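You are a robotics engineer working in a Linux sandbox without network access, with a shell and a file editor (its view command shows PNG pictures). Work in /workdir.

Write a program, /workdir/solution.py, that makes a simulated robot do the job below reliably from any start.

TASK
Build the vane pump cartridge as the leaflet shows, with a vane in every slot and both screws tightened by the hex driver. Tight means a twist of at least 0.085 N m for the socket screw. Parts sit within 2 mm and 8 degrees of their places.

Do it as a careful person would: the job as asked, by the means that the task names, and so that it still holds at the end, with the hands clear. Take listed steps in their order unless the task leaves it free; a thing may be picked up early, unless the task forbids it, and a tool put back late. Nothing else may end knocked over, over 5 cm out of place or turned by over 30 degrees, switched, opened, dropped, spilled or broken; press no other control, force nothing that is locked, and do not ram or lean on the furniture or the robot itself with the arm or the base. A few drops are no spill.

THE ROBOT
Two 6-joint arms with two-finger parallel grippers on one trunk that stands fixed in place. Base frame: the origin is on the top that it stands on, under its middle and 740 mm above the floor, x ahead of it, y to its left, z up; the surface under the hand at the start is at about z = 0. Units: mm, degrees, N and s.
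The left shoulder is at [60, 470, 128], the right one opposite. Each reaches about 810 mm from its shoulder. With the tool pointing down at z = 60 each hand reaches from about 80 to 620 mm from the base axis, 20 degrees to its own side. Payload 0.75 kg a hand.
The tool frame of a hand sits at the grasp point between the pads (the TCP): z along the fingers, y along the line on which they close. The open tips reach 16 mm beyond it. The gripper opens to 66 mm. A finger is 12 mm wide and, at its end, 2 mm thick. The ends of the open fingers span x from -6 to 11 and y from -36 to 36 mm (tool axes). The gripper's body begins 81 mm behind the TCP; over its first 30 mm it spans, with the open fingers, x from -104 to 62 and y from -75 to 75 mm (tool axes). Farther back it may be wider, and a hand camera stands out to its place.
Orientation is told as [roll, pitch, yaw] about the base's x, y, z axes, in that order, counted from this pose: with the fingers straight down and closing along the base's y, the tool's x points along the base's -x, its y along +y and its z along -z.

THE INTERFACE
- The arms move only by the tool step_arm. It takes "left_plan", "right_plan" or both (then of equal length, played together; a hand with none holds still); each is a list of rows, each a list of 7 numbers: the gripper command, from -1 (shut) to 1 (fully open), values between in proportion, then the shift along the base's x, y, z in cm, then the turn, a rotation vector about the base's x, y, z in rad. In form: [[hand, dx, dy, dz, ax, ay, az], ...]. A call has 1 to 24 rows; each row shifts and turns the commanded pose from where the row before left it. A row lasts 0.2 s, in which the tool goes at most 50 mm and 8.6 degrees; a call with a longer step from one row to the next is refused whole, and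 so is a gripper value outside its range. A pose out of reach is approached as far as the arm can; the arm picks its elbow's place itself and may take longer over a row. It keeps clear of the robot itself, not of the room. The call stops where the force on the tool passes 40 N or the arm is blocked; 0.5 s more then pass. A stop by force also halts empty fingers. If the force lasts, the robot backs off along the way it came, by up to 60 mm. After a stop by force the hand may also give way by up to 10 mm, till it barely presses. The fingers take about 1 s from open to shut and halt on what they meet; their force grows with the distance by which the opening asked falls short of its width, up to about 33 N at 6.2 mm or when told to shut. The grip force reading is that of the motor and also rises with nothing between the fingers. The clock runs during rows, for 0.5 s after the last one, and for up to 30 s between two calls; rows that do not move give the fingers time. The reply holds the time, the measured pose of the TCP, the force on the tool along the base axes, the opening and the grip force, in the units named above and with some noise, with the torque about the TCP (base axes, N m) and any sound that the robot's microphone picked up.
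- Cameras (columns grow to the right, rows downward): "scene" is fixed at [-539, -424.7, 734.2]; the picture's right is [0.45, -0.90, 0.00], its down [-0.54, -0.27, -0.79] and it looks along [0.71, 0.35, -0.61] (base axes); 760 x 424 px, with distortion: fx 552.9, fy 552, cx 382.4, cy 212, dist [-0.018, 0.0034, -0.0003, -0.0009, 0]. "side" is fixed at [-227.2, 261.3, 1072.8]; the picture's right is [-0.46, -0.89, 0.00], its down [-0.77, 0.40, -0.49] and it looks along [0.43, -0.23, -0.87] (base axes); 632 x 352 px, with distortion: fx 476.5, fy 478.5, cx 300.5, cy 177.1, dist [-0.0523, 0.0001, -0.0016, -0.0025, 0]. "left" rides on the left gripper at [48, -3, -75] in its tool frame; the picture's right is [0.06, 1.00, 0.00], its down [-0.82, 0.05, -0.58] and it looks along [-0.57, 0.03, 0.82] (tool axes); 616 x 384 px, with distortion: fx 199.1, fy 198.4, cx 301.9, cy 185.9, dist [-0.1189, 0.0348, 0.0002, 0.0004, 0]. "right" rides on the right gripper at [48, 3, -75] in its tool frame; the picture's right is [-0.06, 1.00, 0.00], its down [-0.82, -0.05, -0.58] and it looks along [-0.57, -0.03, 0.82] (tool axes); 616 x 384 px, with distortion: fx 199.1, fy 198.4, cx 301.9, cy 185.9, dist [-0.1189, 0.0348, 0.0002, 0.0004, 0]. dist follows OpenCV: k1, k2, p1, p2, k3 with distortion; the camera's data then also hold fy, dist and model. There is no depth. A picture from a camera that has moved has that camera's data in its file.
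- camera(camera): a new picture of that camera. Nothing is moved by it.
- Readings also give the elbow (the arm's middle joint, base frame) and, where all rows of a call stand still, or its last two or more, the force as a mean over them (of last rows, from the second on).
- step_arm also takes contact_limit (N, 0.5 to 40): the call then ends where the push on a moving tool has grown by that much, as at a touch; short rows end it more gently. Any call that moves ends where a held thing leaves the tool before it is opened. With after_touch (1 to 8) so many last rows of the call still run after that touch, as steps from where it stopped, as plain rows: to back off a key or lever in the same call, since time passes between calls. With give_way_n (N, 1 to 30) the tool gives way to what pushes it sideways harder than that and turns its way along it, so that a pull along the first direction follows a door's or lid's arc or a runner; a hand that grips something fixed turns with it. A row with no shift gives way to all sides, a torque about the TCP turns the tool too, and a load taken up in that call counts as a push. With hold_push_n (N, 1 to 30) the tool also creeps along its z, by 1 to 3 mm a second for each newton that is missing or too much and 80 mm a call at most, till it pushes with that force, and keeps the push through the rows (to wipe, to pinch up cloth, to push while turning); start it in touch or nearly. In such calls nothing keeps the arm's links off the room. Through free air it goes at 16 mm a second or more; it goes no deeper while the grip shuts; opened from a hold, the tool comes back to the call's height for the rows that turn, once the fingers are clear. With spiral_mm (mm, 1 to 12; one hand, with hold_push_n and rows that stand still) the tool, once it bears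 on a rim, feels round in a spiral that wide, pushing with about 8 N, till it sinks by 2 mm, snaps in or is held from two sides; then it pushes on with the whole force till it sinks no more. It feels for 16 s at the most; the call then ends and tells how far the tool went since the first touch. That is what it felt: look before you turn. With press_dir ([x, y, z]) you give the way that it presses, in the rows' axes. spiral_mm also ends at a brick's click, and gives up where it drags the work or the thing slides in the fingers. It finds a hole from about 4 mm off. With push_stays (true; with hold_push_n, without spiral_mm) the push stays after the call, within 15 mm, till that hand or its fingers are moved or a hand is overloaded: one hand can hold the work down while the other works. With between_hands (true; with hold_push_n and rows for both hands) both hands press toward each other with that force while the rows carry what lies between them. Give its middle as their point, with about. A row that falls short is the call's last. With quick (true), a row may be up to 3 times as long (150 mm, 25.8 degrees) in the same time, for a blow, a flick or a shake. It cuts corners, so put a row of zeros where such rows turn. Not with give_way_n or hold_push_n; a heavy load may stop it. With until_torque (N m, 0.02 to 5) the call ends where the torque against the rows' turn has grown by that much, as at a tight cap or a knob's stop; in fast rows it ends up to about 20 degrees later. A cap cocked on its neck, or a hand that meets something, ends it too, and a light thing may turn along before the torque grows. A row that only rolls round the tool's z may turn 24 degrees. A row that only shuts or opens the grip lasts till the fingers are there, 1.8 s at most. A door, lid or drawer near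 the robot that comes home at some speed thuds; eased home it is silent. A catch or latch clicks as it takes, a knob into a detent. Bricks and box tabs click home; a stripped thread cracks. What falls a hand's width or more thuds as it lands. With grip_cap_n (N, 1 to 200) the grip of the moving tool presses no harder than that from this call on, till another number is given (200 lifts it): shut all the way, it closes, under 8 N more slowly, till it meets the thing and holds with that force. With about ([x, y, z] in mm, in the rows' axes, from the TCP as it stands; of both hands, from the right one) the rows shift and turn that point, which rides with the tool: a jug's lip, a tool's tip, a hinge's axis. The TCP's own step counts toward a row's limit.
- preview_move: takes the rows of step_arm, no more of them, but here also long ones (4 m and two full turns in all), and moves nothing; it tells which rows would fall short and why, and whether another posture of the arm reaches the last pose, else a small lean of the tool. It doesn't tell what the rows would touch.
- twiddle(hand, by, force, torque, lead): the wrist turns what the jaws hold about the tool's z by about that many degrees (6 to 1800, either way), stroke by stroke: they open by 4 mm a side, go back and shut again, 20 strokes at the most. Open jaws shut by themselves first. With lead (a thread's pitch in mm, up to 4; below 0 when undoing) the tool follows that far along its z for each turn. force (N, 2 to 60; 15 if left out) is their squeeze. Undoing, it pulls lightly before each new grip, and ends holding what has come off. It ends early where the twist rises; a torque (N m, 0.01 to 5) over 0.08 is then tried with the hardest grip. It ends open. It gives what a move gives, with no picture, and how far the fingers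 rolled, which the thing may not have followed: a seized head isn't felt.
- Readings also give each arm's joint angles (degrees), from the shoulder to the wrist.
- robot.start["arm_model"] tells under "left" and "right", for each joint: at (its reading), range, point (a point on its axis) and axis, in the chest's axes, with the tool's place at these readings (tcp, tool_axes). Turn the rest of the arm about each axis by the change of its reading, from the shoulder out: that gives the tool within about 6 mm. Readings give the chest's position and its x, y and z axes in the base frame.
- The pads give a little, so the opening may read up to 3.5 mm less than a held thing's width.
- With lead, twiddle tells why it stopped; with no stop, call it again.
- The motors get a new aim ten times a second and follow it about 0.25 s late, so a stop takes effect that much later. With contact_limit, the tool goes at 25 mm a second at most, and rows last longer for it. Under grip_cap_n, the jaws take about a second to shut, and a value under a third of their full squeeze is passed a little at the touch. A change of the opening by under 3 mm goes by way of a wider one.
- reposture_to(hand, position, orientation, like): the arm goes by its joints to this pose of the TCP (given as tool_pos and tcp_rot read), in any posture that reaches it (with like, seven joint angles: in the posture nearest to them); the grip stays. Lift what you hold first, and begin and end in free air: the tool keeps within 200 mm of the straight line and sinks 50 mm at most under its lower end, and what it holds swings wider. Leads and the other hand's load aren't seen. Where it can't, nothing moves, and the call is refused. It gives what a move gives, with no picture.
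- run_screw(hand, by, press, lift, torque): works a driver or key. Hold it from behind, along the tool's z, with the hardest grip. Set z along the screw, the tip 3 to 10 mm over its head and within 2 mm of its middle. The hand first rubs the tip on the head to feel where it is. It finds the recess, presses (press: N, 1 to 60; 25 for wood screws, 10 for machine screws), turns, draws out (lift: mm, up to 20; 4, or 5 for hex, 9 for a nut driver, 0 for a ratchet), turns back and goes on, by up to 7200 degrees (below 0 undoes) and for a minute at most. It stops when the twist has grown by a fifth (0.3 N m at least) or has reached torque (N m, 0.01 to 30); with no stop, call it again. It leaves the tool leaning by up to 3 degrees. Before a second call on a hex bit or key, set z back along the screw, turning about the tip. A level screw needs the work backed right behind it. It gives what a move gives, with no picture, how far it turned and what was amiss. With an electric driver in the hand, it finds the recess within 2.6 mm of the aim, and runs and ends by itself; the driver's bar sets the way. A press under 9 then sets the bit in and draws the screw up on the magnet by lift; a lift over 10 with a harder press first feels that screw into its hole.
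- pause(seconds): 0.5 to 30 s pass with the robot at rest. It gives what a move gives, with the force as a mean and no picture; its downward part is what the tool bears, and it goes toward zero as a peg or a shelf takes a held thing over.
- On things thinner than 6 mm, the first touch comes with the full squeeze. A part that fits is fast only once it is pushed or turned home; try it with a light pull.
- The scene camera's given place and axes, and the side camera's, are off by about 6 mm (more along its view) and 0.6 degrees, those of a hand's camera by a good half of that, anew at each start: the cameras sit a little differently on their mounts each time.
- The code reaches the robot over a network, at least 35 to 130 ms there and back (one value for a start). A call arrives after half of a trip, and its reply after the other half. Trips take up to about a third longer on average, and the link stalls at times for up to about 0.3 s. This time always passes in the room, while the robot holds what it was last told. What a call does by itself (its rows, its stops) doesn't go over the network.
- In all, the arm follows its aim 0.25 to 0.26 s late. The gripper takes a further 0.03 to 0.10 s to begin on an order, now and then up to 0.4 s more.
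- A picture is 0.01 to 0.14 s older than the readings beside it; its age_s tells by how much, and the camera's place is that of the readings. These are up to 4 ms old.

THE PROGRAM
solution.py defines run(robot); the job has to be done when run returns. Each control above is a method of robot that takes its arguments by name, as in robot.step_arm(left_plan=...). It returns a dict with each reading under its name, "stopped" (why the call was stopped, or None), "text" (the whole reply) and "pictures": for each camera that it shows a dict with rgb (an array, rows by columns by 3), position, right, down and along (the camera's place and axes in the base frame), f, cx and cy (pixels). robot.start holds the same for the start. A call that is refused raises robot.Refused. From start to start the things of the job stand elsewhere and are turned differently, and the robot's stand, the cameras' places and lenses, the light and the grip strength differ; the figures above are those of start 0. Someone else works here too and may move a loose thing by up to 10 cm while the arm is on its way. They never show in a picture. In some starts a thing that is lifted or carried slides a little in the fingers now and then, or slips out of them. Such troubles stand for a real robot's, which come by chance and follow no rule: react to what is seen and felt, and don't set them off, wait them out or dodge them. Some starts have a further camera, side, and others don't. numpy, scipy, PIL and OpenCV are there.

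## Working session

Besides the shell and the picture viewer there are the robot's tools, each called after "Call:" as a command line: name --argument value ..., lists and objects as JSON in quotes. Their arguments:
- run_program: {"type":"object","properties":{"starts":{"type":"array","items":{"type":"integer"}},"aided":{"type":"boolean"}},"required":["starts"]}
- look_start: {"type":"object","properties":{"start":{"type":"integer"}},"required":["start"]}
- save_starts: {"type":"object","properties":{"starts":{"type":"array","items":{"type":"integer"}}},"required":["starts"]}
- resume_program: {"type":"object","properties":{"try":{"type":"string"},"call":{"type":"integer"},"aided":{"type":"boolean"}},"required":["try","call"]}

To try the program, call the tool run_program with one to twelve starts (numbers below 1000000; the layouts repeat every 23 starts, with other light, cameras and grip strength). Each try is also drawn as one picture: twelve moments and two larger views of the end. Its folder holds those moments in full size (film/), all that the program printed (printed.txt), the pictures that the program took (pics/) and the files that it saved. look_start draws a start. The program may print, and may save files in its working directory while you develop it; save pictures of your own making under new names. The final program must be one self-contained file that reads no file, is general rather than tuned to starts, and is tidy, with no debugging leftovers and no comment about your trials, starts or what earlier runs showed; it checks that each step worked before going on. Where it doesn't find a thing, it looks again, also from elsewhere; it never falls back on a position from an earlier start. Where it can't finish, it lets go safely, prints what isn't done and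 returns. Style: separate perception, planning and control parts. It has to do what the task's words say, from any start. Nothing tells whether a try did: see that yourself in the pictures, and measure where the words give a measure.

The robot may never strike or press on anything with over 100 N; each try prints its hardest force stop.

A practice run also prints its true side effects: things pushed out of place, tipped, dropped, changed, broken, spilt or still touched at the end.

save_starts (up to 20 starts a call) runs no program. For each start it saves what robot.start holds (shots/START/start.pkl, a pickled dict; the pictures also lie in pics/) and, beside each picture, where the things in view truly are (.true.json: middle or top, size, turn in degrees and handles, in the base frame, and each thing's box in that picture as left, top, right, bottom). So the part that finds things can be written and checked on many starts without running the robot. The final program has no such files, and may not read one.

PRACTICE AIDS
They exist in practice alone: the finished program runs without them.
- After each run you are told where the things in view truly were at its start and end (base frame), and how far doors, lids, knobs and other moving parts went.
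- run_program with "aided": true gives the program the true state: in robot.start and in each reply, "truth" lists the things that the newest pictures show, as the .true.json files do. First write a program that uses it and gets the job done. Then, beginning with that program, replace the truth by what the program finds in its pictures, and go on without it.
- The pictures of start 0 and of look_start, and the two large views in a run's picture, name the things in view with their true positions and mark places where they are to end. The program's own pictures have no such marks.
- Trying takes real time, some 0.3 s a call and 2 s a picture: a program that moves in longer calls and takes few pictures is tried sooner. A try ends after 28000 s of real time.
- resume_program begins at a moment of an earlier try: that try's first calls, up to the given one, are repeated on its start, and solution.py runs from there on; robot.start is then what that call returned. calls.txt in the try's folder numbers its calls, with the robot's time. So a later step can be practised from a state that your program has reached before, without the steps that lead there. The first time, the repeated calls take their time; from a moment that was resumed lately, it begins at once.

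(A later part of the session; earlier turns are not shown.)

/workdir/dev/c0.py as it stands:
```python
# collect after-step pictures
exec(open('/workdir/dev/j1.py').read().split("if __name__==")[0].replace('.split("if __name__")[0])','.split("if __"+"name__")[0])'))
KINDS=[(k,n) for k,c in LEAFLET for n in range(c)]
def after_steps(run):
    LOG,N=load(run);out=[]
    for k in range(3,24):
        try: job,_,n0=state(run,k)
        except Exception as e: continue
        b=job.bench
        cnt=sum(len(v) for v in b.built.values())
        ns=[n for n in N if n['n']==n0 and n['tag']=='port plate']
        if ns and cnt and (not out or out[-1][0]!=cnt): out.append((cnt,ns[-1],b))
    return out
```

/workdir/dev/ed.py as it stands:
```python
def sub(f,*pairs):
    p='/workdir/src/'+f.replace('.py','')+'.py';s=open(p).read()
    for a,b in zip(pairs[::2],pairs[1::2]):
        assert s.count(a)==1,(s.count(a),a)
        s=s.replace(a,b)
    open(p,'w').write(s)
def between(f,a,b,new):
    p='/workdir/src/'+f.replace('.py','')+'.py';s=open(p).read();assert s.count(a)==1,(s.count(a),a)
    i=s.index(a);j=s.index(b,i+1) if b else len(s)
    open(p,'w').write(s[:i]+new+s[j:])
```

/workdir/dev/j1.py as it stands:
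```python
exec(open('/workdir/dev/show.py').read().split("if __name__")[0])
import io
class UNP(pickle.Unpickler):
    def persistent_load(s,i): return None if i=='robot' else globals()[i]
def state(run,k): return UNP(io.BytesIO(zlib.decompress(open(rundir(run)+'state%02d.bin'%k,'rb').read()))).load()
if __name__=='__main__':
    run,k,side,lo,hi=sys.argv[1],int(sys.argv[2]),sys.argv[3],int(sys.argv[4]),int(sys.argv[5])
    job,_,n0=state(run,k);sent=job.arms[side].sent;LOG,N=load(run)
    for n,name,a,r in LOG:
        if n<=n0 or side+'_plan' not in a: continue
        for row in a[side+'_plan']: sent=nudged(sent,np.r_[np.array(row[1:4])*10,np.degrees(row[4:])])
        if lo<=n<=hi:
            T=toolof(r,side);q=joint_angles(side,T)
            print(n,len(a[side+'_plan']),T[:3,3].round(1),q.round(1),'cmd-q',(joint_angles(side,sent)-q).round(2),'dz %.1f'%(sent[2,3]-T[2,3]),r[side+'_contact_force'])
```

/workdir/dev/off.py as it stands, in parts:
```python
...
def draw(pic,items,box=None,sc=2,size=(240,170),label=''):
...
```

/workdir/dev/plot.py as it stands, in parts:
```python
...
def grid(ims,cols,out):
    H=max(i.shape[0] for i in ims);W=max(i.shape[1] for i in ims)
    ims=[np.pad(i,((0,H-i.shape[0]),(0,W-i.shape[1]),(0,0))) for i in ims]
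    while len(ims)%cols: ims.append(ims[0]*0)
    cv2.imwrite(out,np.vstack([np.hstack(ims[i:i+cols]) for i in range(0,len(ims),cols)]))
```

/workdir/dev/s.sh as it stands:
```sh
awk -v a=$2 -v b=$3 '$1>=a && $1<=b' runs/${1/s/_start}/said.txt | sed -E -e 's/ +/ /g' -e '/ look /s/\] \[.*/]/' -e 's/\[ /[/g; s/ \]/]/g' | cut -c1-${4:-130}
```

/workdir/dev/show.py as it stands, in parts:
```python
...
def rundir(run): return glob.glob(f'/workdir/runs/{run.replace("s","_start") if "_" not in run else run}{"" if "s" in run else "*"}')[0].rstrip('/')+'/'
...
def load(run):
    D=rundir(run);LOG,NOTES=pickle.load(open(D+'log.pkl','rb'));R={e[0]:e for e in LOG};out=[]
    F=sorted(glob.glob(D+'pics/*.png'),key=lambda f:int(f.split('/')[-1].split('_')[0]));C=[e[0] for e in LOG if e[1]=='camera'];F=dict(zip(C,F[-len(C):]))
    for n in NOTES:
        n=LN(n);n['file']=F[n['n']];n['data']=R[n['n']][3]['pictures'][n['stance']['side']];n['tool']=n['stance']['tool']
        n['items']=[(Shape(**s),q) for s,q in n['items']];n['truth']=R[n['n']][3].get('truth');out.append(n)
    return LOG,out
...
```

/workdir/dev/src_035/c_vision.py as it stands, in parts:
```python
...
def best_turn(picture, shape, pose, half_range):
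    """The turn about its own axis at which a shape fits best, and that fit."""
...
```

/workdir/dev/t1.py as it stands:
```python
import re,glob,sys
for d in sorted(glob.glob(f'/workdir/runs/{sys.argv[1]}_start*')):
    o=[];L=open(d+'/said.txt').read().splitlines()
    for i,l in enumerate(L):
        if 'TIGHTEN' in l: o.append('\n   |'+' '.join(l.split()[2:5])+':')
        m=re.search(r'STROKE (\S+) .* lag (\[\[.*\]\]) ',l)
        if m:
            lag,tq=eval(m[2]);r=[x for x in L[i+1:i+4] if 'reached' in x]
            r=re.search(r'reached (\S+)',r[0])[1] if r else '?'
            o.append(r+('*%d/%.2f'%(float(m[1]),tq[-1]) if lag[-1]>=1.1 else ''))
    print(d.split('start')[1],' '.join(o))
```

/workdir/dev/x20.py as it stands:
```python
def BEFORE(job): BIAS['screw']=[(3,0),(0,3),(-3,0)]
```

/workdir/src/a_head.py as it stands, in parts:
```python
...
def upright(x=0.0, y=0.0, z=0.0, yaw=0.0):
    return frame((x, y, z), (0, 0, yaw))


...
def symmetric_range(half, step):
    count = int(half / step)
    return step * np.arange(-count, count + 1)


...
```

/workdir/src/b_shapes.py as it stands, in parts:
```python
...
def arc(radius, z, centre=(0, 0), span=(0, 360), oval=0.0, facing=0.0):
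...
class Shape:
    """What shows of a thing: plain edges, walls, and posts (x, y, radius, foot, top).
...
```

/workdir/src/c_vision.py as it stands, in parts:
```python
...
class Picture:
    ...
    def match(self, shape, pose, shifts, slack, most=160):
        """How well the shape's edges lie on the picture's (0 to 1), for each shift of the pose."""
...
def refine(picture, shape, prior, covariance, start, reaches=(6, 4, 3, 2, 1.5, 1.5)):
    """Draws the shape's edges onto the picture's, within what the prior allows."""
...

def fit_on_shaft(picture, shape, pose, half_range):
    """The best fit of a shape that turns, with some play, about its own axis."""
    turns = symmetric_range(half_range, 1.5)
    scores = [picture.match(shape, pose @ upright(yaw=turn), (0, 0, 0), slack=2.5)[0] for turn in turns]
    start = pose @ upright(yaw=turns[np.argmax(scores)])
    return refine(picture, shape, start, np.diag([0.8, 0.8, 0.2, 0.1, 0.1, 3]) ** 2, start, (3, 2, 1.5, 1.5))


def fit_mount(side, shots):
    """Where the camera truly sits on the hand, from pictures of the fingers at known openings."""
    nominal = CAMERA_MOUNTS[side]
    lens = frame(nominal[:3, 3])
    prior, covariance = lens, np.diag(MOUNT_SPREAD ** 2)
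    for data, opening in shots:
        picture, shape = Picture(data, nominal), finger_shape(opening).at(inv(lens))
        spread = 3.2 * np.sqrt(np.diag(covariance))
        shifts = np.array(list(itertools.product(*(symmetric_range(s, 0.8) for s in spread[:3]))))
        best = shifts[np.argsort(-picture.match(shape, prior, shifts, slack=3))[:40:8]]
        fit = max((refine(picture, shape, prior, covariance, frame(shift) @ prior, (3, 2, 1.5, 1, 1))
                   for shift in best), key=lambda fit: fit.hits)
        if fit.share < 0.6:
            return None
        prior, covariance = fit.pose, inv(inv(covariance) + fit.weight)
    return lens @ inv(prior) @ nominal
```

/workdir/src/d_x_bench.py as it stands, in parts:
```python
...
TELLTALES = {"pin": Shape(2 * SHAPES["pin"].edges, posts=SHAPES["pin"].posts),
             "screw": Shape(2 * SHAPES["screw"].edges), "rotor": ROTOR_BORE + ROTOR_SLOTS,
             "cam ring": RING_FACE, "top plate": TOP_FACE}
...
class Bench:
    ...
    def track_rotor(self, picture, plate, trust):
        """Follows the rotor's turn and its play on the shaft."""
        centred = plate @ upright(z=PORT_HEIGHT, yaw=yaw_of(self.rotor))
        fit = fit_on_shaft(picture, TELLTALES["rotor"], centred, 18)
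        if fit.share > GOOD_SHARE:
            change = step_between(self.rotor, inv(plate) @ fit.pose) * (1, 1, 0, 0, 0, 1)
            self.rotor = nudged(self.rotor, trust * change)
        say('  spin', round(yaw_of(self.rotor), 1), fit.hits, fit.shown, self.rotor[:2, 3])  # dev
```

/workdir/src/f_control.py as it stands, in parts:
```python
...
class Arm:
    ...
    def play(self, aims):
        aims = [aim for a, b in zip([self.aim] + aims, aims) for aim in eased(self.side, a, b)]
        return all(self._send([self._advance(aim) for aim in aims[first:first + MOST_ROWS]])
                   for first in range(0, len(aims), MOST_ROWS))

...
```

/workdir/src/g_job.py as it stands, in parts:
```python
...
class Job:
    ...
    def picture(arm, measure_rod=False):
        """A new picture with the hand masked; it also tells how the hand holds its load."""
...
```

```bash
cd /workdir && bash dev/s.sh 037s27 472 700 160 | grep -v settled; cat > dev/r3.py <<'E'
exec(open('/workdir/dev/c0.py').read());VERB=0
ims=[]
for run in sys.argv[1].split(','):
    LOG,N=load(run);ns=[int(l.split()[0]) for l in open(rundir(run)+'said.txt') if 'held screw' in l]
    for n in N:
        if n['n'] in ns: ims.append(draw(n['pic'],[(Shape([arc(3,0),arc(4.8,42)],posts=[(0,0,3,0,36)]),n['tool']@n['held']['pose'])],(268,95,348,185),3.2,label=run+' %d'%n['n']))
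grid(ims,4)
E
python3 dev/r3.py 037s27
```

```text
 472 == step 18 fit screw 1 of 2 t 741.3
 472 TAKE screw right 10 3
 477 look screw block 127 132 [0.53 -0.17 -0.29 0.15 -0.18 -0.09]
 481 gripped 8.5 25.9 [0.06 -0.32 -1.25 -0.14 -0.27 -0.09]
 482 INSERT screw 7
 485 Traceback (most recent call last):Traceback (most recent call last):
  File "/workdir/dev/r3.py", line 7, in <module>
    grid(ims,4)
    ~~~~^^^^^^^
  File "<string>", line 16, in grid
ValueError: max() iterable argument is empty
```

View /workdir/v/a.png

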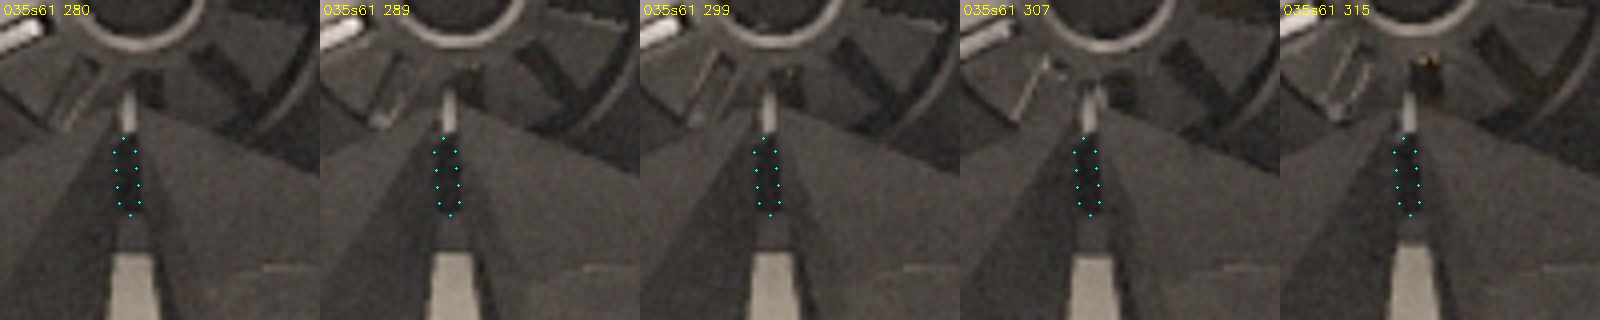

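```bash
cd /workdir && cat src/d_search.py; cat mk.py; cat > dev/lint.py <<'E'
import ast,builtins,sys,re,glob
from collections import Counter
src=''.join(l for f in sorted(glob.glob('/workdir/src/[a-y]_*.py')) for l in open(f) if not l.rstrip().endswith('# dev'))
import symtable
top=symtable.symtable(src,'s','exec');G={s.get_name() for s in top.get_symbols() if s.is_assigned() or s.is_imported() or s.is_namespace()}
used=Counter()
def walk(t):
    for s in t.get_symbols():
        n=s.get_name()
        if s.is_referenced() and (s.is_global() or t is top):
            used[n]+=1
            if n not in G and not hasattr(builtins,n): print('UNDEFINED',n,t.get_name())
    for c in t.get_children(): walk(c)
walk(top)
print('unused globals',[g for g in G if not used[g] and g!='run'])
T=ast.parse(src);attrs=Counter(n.attr for n in ast.walk(T) if isinstance(n,ast.Attribute) and isinstance(n.ctx,ast.Load))
for c in ast.walk(T):
    if isinstance(c,ast.ClassDef):
        for f in c.body:
            n=getattr(f,'name',None) or getattr(getattr(f,'target',None),'id',None)
            if n and not n.startswith('__') and not attrs[n]: print('unused member',c.name,n)
    if isinstance(c,ast.FunctionDef):
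        loads={n.id for n in ast.walk(c) if isinstance(n,ast.Name) and isinstance(n.ctx,ast.Load)}
        for n in {n.id for n in ast.walk(c) if isinstance(n,ast.Name) and isinstance(n.ctx,ast.Store)}|{a.arg for a in c.args.args}:
            if n not in loads and n not in('_','self'): print('unused local',c.name,n)
for i,l in enumerate(src.splitlines()):
    if len(l)>120: print('long',i,l[:60])
print(len(src.splitlines()),'lines')
E
python3 dev/lint.py
```

```text
# ============================================================================
# PERCEPTION: FINDING THINGS ANYWHERE ON THE BENCH
# ============================================================================

BENCH_X, BENCH_Y = (-180.0, 420.0), (-480.0, 480.0)
BLUE, STEEL, BRASS, ORANGE = (-9, -0.45), (-0.4, 0.12), (0.1, 9), (0.45, 9)  # ranges of tint


def patch_ring(radius, z):
    return arc(radius, z)[::4, :3]


def patch_rows(length, y, z):
    return np.array(list(itertools.product(np.linspace(8 - length / 2, length / 2 - 8, 7), (-y, y), [z])))


@dataclass
class Looks:
    """How a thing looks: its edges, its radius, the turn after which it looks the same
    again, and patches (points, range of tint)."""
    shape: Shape
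    size: float
    period: float
    patches: list

    def tint_share(self, picture, pose, shifts=(0, 0, 0)):
        """The share of the patches' visible points that have their tint, for each shift."""
        right = shown = 0
        for points, (low, high) in self.patches:
            where = picture.index(picture.project(carried(pose, points) + np.reshape(shifts, (-1, 1, 3))))
            tint, free = picture.tint[where], picture.free[where]
            right, shown = right + (free * (tint > low) * (tint < high)).sum(1), shown + free.sum(1)
        return right / (shown + 1)

    def guesses(self, picture, pose, shifts):
        """The best (score, shifted pose), in a list that is empty if the tints are wrong everywhere."""
        tints = self.tint_share(picture, pose, shifts)
        shifts, tints = shifts[tints > 0.4], tints[tints > 0.4]
        if not len(shifts):
            return []
        scores = picture.match(self.shape, pose, shifts, slack=4, most=70) * (1 + tints)
        return [(scores.max(), frame(shifts[scores.argmax()]) @ pose)]

    def merit(self, picture, fit):
        return fit.hits / (fit.shown + 40) * (0.5 + 0.5 * self.tint_share(picture, fit.pose)[0])


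def distinct(guesses, count, spacing):
    """The best of the (score, pose) guesses that lie apart."""
    chosen = []
    for score, pose in sorted(guesses, key=lambda guess: -guess[0]):
        if len(chosen) < count and all(offset(pose, other) > spacing for _, other in chosen):
            chosen.append((score, pose))
    return chosen


def rough_poses(picture, looks, taken):
    """The most promising poses of a standing thing in a picture, away from the taken spots."""
    tile = 60.0
    shifts = np.array(list(itertools.product(*[symmetric_range(tile / 2, 4)] * 2, [0])))
    turns = np.arange(0, looks.period, 6 if looks.size > DISC_RADIUS else looks.period / 3)
    guesses = []
    for x, y in itertools.product(np.arange(*BENCH_X, tile) + tile / 2, np.arange(*BENCH_Y, tile) + tile / 2):
        if norm(picture.camera[:2, 3] - (x, y)) > max(1.15 * picture.camera[2, 3], 220):
            continue
        near = shifts[picture.shows(shifts + (x, y, 10))]
        for spot in taken:
            near = near[norm(near[:, :2] + (x, y) - spot, axis=1) > DISC_RADIUS]
        for turn in turns if len(near) else ():
            guesses += looks.guesses(picture, upright(x, y, 0, turn), near)
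    return distinct(guesses, 2, 30)


def rightly_turned(picture, looks, fit, covariance):
    """A disc's rim fits at any turn; this is the fit at the turn where its holes agree too."""
    start = best_turn(picture, looks.shape, fit.pose, looks.period / 2)[1].pose
    return refine(picture, looks.shape, start, covariance, start, (3, 2, 1.5, 1.5))


def buried(points, discs):
    """Tells for each point whether it lies deep inside one of the discs, given by the middles of their tops."""
    way = np.reshape(points, (-1, 1, 3)) - np.reshape(discs, (-1, 3))
    return ((norm(way[..., :2], axis=2) < 25) & (way[..., 2] < -7)).any(1)


def best_of(looks, rough, spread, discs=()):
    """The best fit that one of the rough (picture, pose) leads to, as (merit, picture, fit)."""
    covariance = np.diag([*spread, 3 if looks.size > DISC_RADIUS else looks.period / 6]) ** 2
    found = [(0.0, None, None)]
    for picture, pose in rough:
        fits = [locate(picture, looks.shape, turned(pose, turn), covariance, looks.size)
                for turn in np.arange(0, looks.period, 180)]
        if looks.size <= DISC_RADIUS:
            fits.append(rightly_turned(picture, looks, fits[0], covariance))
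        found += [(looks.merit(picture, fit), picture, fit) for fit in fits if not buried(fit.pose[:3, 3], discs)]
    return max(found, key=lambda candidate: candidate[0])


def find_standing(pictures, looks, taken):
    rough = sorted(((score, picture, pose) for picture in pictures
                    for score, pose in rough_poses(picture, looks, taken)), key=lambda guess: -guess[0])
    return best_of(looks, [guess[1:] for guess in rough[:6]], (3, 3, 6, 2.5, 2.5))


def find_fallen(picture, looks, spot, discs):
    """Seeks a disc round a spot, where it may lie on other discs or lean against things."""
    shifts = np.array(list(itertools.product(*[symmetric_range(110, 4)] * 2, range(0, 49, 12))))
    shifts = shifts[~buried(shifts + (*spot, 0), discs)]
    tilts = [(0, 0)] + [polar(lean, way) for lean in (15, 30) for way in range(0, 360, 900 // lean)]
    guesses = [guess for tilt in tilts for turn in np.arange(3) * looks.period / 3
               for guess in looks.guesses(picture, frame((*spot, 0), (*tilt, 0)) @ upright(yaw=turn), shifts)]
    return best_of(looks, [(picture, pose) for _, pose in distinct(guesses, 14, 8)], (3, 3, 10, 10, 10), discs)


import sys,glob,base64
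o=dict(a.split('=') for a in sys.argv[1:])
s=''.join(open(f).read() for f in sorted(glob.glob('/workdir/src/[a-y]_*.py')))
if 'final' not in o:
    s+=open('/workdir/src/z_dev.py').read()
    s+='LAST=%s\n'%o.get('last',99)
    s+='STATE=%r\n'%(base64.b64encode(open(o['state'],'rb').read()).decode() if 'state' in o else None)
    if 'extra' in o: s+=open(o['extra']).read()
else:
    s=''.join(l for l in s.splitlines(True) if not l.rstrip().endswith('# dev'))
open('/workdir/solution.py','w').write(s.rstrip()+'\n')
compile(s,'s','exec')
UNDEFINED best_turn rightly_turned
unused globals []
2202 lines
```

```bash
cd /workdir && cat > /tmp/e2.py <<'E'
exec(open('/workdir/dev/ed.py').read())
between('c_vision','def fit_on_shaft','def fit_mount','''def best_turn(picture, shape, pose, half_range, play=0.2):
    """The best fit of a shape that may turn about its own axis, and shift by its play."""
    turns = symmetric_range(half_range, 1.5)
    scores = [picture.match(shape, pose @ upright(yaw=turn), (0, 0, 0), slack=2.5)[0] for turn in turns]
    start = pose @ upright(yaw=turns[np.argmax(scores)])
    covariance = np.diag([play, play, 0.2, 0.1, 0.1, 3]) ** 2
    return refine(picture, shape, start, covariance, start, (2 + play, 2, 1.5, 1.5))


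''')
sub('d_search','looks.period / 2)[1].pose','looks.period / 2).pose')
sub('d_x_bench','fit_on_shaft(picture, TELLTALES["rotor"], centred, 18)','best_turn(picture, TELLTALES["rotor"], centred, 18, play=0.8)')
E
python3 /tmp/e2.py; python3 dev/lint.py; python3 mk.py last=20 state=runs/035_start27/state18.bin extra=dev/x20.py && echo ok
```

```text
unused globals []
2203 lines
ok
```

Call:
resume_program --try "035_start27" --call 472 --aided true

```text
start 27: the program ran to its end; ended at 868 s after 93 calls; force stops 0; side effects: none; picture: runs/038_start27/film.png
truly, at the start (base frame, mm): port plate middle [116.0, 28.0, 16.0], turned -19.0 degrees; cam ring middle [270.0, 189.0, 10.0], turned -176.0 degrees; slotted rotor middle [120.0, 275.0, 10.0], turned -79.0 degrees; top plate middle [-5.0, 235.0, 12.0], turned -87.0 degrees; vane middle [5.0, -159.0, 14.0], turned 23.0 degrees; vane middle [18.0, -191.0, 14.0], turned 23.0 degrees; vane middle [31.0, -222.0, 14.0], turned 23.0 degrees; vane middle [44.0, -253.0, 14.0], turned 23.0 degrees; vane middle [57.0, -285.0, 14.0], turned 23.0 degrees; vane middle [43.0, -143.0, 14.0], turned 23.0 degrees; vane middle [56.0, -175.0, 14.0], turned 23.0 degrees; vane middle [70.0, -206.0, 14.0], turned 23.0 degrees; vane middle [83.0, -237.0, 14.0], turned 23.0 degrees; vane middle [96.0, -269.0, 14.0], turned 23.0 degrees; locating pin middle [187.0, -86.0, 24.0], turned -83.0 degrees; locating pin middle [192.0, -123.0, 24.0], turned -83.0 degrees
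truly, at the end (base frame, mm): port plate middle [117.0, 32.0, 16.0], turned 53.0 degrees; cam ring middle [117.0, 32.0, 24.0], turned -127.0 degrees; slotted rotor middle [117.0, 32.0, 24.0], turned -93.0 degrees; top plate middle [117.0, 32.0, 46.0], turned -126.0 degrees; locating pin middle [112.0, 66.0, 24.0], turned -8.0 degrees; locating pin middle [122.0, -2.0, 24.0], turned 138.0 degrees; socket screw middle [84.0, 36.0, 34.0], turned -163.0 degrees; socket screw middle [151.0, 28.0, 34.0], turned 2.0 degrees; screw block middle [198.0, -171.0, 17.0], turned -83.0 degrees; vane block middle [62.0, -215.0, 5.0], turned -66.0 degrees; hex driver middle [208.0, -256.0, 71.0], turned -83.0 degrees; leaflet middle [445.0, 155.0, 133.0], turned -88.0 degrees
done 565 868.2
real 128 cpu 5
```

```bash
cd /workdir && bash dev/s.sh 038s27 472 700 160 | grep -v settled; python3 dev/r3.py 038s27
```

```text
 472 == step 18 fit screw 1 of 2 t 741.3
 472 TAKE screw right 10 3
 477 look screw block 132 136 [0.7 -0.18 -0.26 0.26 -0.24 -0.02]
 486 gripped 8.5 25.9 [-0.04 -0.13 -0.38 -0.21 0.1 -0.15]
 487 INSERT screw 7
 490 look port plate 103 168 [-14.7 7.83 -1.31 0.07 -0.27 1.16]
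 492 look port plate 112 172 [-0.3 -0.37 -0.01 -0.13 -0.34 -0.48]
 494 look port plate 115 169 [-0.3 -0.24 0.21 -0.17 -0.27 -0.47]
 498 lowered 33.8 3.1 9.5 [1.1, 9.2, 13.3]
 498 MISSED screw True
 502 held screw [3.07 -0.3 48.63] [2.31 -1.7 48.63]
 502 look port plate 74 97 [0.17 -0.14 -0.04 -0.19 -0.29 -0.55]
 504 look port plate 109 166 [-0.1 -0.03 0.18 -0.04 -0.16 0.17]
 507 lowered 34.0 3.8 10.5 [-0.4, 8.8, 13.3]
 507 MISSED screw True
 511 held screw [2.31 -1.7 48.63] [1.18 -2.46 48.63]
 511 look port plate 67 93 [0.07 0.24 0.29 -0.09 -0.3 1.13]
 513 look port plate 114 163 [-0.21 -0.3 -0.37 0.06 0.06 -1.14]
 517 lowered 34.6 5.4 11.6 [0.3, 6.8, 13.5]
 517 MISSED screw True
 521 held screw [1.18 -2.46 48.63] [0.45 -2.85 48.63]
 521 look port plate 63 81 [0.33 0.29 0.13 -0.13 -0.2 1.52]
 523 look port plate 102 158 [-0.35 -0.06 0.38 -0.1 0.03 -0.47]
 529 lowered 34.5 36.1 34.8 [-0.3, -2.5, 5.0]
 534 look port plate 228 279 [0.14 0.25 0.08 0.23 0.22 -0.92]
 534 == step 19 fit screw 2 of 2 t 824.2
 534 TAKE screw right 0 26
 537 look screw block 158 174 [0.99 0.36 0.52 -0.26 -0.23 -0.09]
 539 look screw block 155 174 [0.1 0.02 -0. -0.23 -0.06 0.03]
 545 gripped 9.0 26.1 [-0.16 -0.52 -1.05 -0.13 0.06 -0.12]
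 546 INSERT screw 1
 549 look port plate 189 236 [1.51 -1.01 -0.56 -0.06 0.25 -0.02]
 551 look port plate 177 227 [-0.21 0.37 0.08 0.32 0.34 0.13]
 559 lowered 34.2 34.8 33.9 [-0.8, 1.7, 5.0]
 565 look port plate 226 279 [0. 0.36 0.32 0.14 0.16 0.84]
 565 == end t 868.2
```

View /workdir/v/a.png

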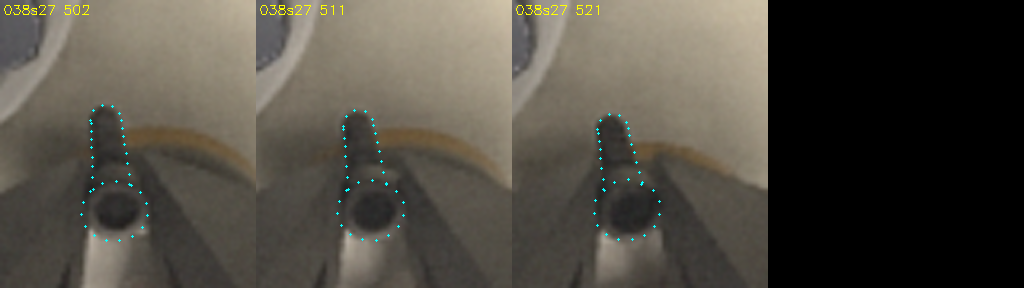

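```bash
cd /workdir && python3 mk.py && echo ok; grep -h "DROPPED" runs/0{1,2,3}*/said.txt | cut -c1-40 | awk '{print $3,$4}' | sort | uniq -c; grep -l DROPPED runs/*/said.txt; python3 dev/t1.py 035 | cut -c1-200 | head -40
```

```text
ok
      3 ('cam ring',
      1 ('port plate',
      1 ('rotor', array([[
      6 ('top plate',
      1 rotor 
runs/022_start2/said.txt
runs/023_start3/said.txt
runs/027_start20/said.txt
runs/027_start21/said.txt
runs/029_start16/said.txt
runs/030_start16/said.txt
runs/031_start24/said.txt
runs/031_start36/said.txt
runs/035_start68/said.txt
27 
39 
   |0 195 315: 56.4 52.1 51.5 50.3 50.6 48.9 49.3*1960/0.21 49.8*1980/0.27 
   |1 30 165: 53.6 52.7 52.9 52.2 52.1 52.1 51.1 55.0 50.9 53.1 49.6 50.7 48.3 50.5*2249/0.25 49.8*2305/0.30
43 
   |0 195 315: 53.8 52.9 52.4 51.4 50.5 49.7 57.5 50.0*2273/0.22 50.4*2287/0.23 
   |1 30 150: 55.7 58.0 54.8 58.1 54.1 53.3 53.5 53.0 52.7 52.8 51.6 52.1 51.2 51.2 51.8 53.7*2312/0.19 52.8*2326/0.33 50.9*2340/0.33 50.5*2354/0.34
49 
   |0 75 315: 52.7 52.0 51.3 50.1 49.7 48.9 48.7*2058/0.26 50.4*2106/0.32 
   |1 30 270: 53.4 53.0 52.7 51.7 51.0 50.4 50.0 50.0*2120/0.26 49.9*2176/0.32
57 
   |0 210 165: 54.2 53.5 53.1 52.6 52.1 52.1 52.3 54.9 52.1 50.8 50.6 50.5 50.2 50.4*2241/0.33 50.3*2283/0.31 
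   |1 15 315: 54.6 53.3 53.0 51.7 50.8 49.2 49.9*1938/0.15 49.4*1994/0.30
58 
   |0 210 165: 58.0 53.9 52.7 54.9 52.7 55.7 52.2 51.1 51.4 50.1 50.7 51.9 50.5*2098/0.15 49.6*2168/0.25 
   |1 15 315: 53.8 53.3 52.6 52.4 53.7 50.5 50.4*1980/0.29 51.0*2022/0.34
59 
   |0 195 315: 53.9 52.9 52.1 51.2 50.9 49.2 49.7*1986/0.21 49.8*2084/0.21 
   |1 30 165: 54.4 53.0 53.9 53.0 52.3 54.6 51.7 51.7 50.9 51.2 52.5 50.6 49.9*2062/0.16 49.7*2090/0.21
61 
   |0 195 315: 52.8 51.8 51.6 50.2 49.0 48.3 49.4*1952/0.26 49.2*1966/0.31 
   |1 30 165: 54.1 52.0 53.9 52.8 54.9 52.6 54.4 52.0 50.9 52.4 50.2 53.2 50.5 50.3*2235/0.14 50.4*2277/0.26
65 
   |0 195 315: 52.5 51.0 51.0 50.8 49.3 48.0 49.1*1930/0.29 49.0*1972/0.27 
   |1 30 165: 53.5 52.6 52.4 52.3 52.0 51.8 51.1 
   |1 30 165: 51.2 52.8 50.2 49.9 50.0 49.0 49.1*2277/0.29 48.9*2291/0.30
66 
   |0 195 315: 54.0 53.0 52.3 51.6 47.3 49.7 53.4 49.3*2413/0.32 49.8*2623/0.27 
   |1 30 150: 53.6 57.6 55.5 52.5 56.1 55.8 52.0 51.0 50.7 53.3 53.9 49.9 53.8 50.0 53.0 49.1*2312/0.28 49.2*2326/0.33
67 
   |0 210 165: 53.7 55.8 53.1 53.1 52.4 52.4 53.9 51.3 50.9 51.1 50.8 50.2 49.8*2132/0.27 50.2*2174/0.32 
   |1 15 315: 54.2 53.4 52.3 52.0 51.1 49.6 49.8*1936/0.32 49.9*1992/0.33
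68 
   |0 195 315: 53.9 52.5 51.7 50.7 50.4 48.9 49.7*1924/0.20 49.4*1964/0.20 
   |1 30 165: 56.3 53.8 53.4 52.6 52.1 52.0 51.4 51.6 51.7 51.3 52.7 50.3 49.8 50.0*2271/0.22 49.7*2285/0.31
grep: runs/01*/said.txt: No such file or directory
```

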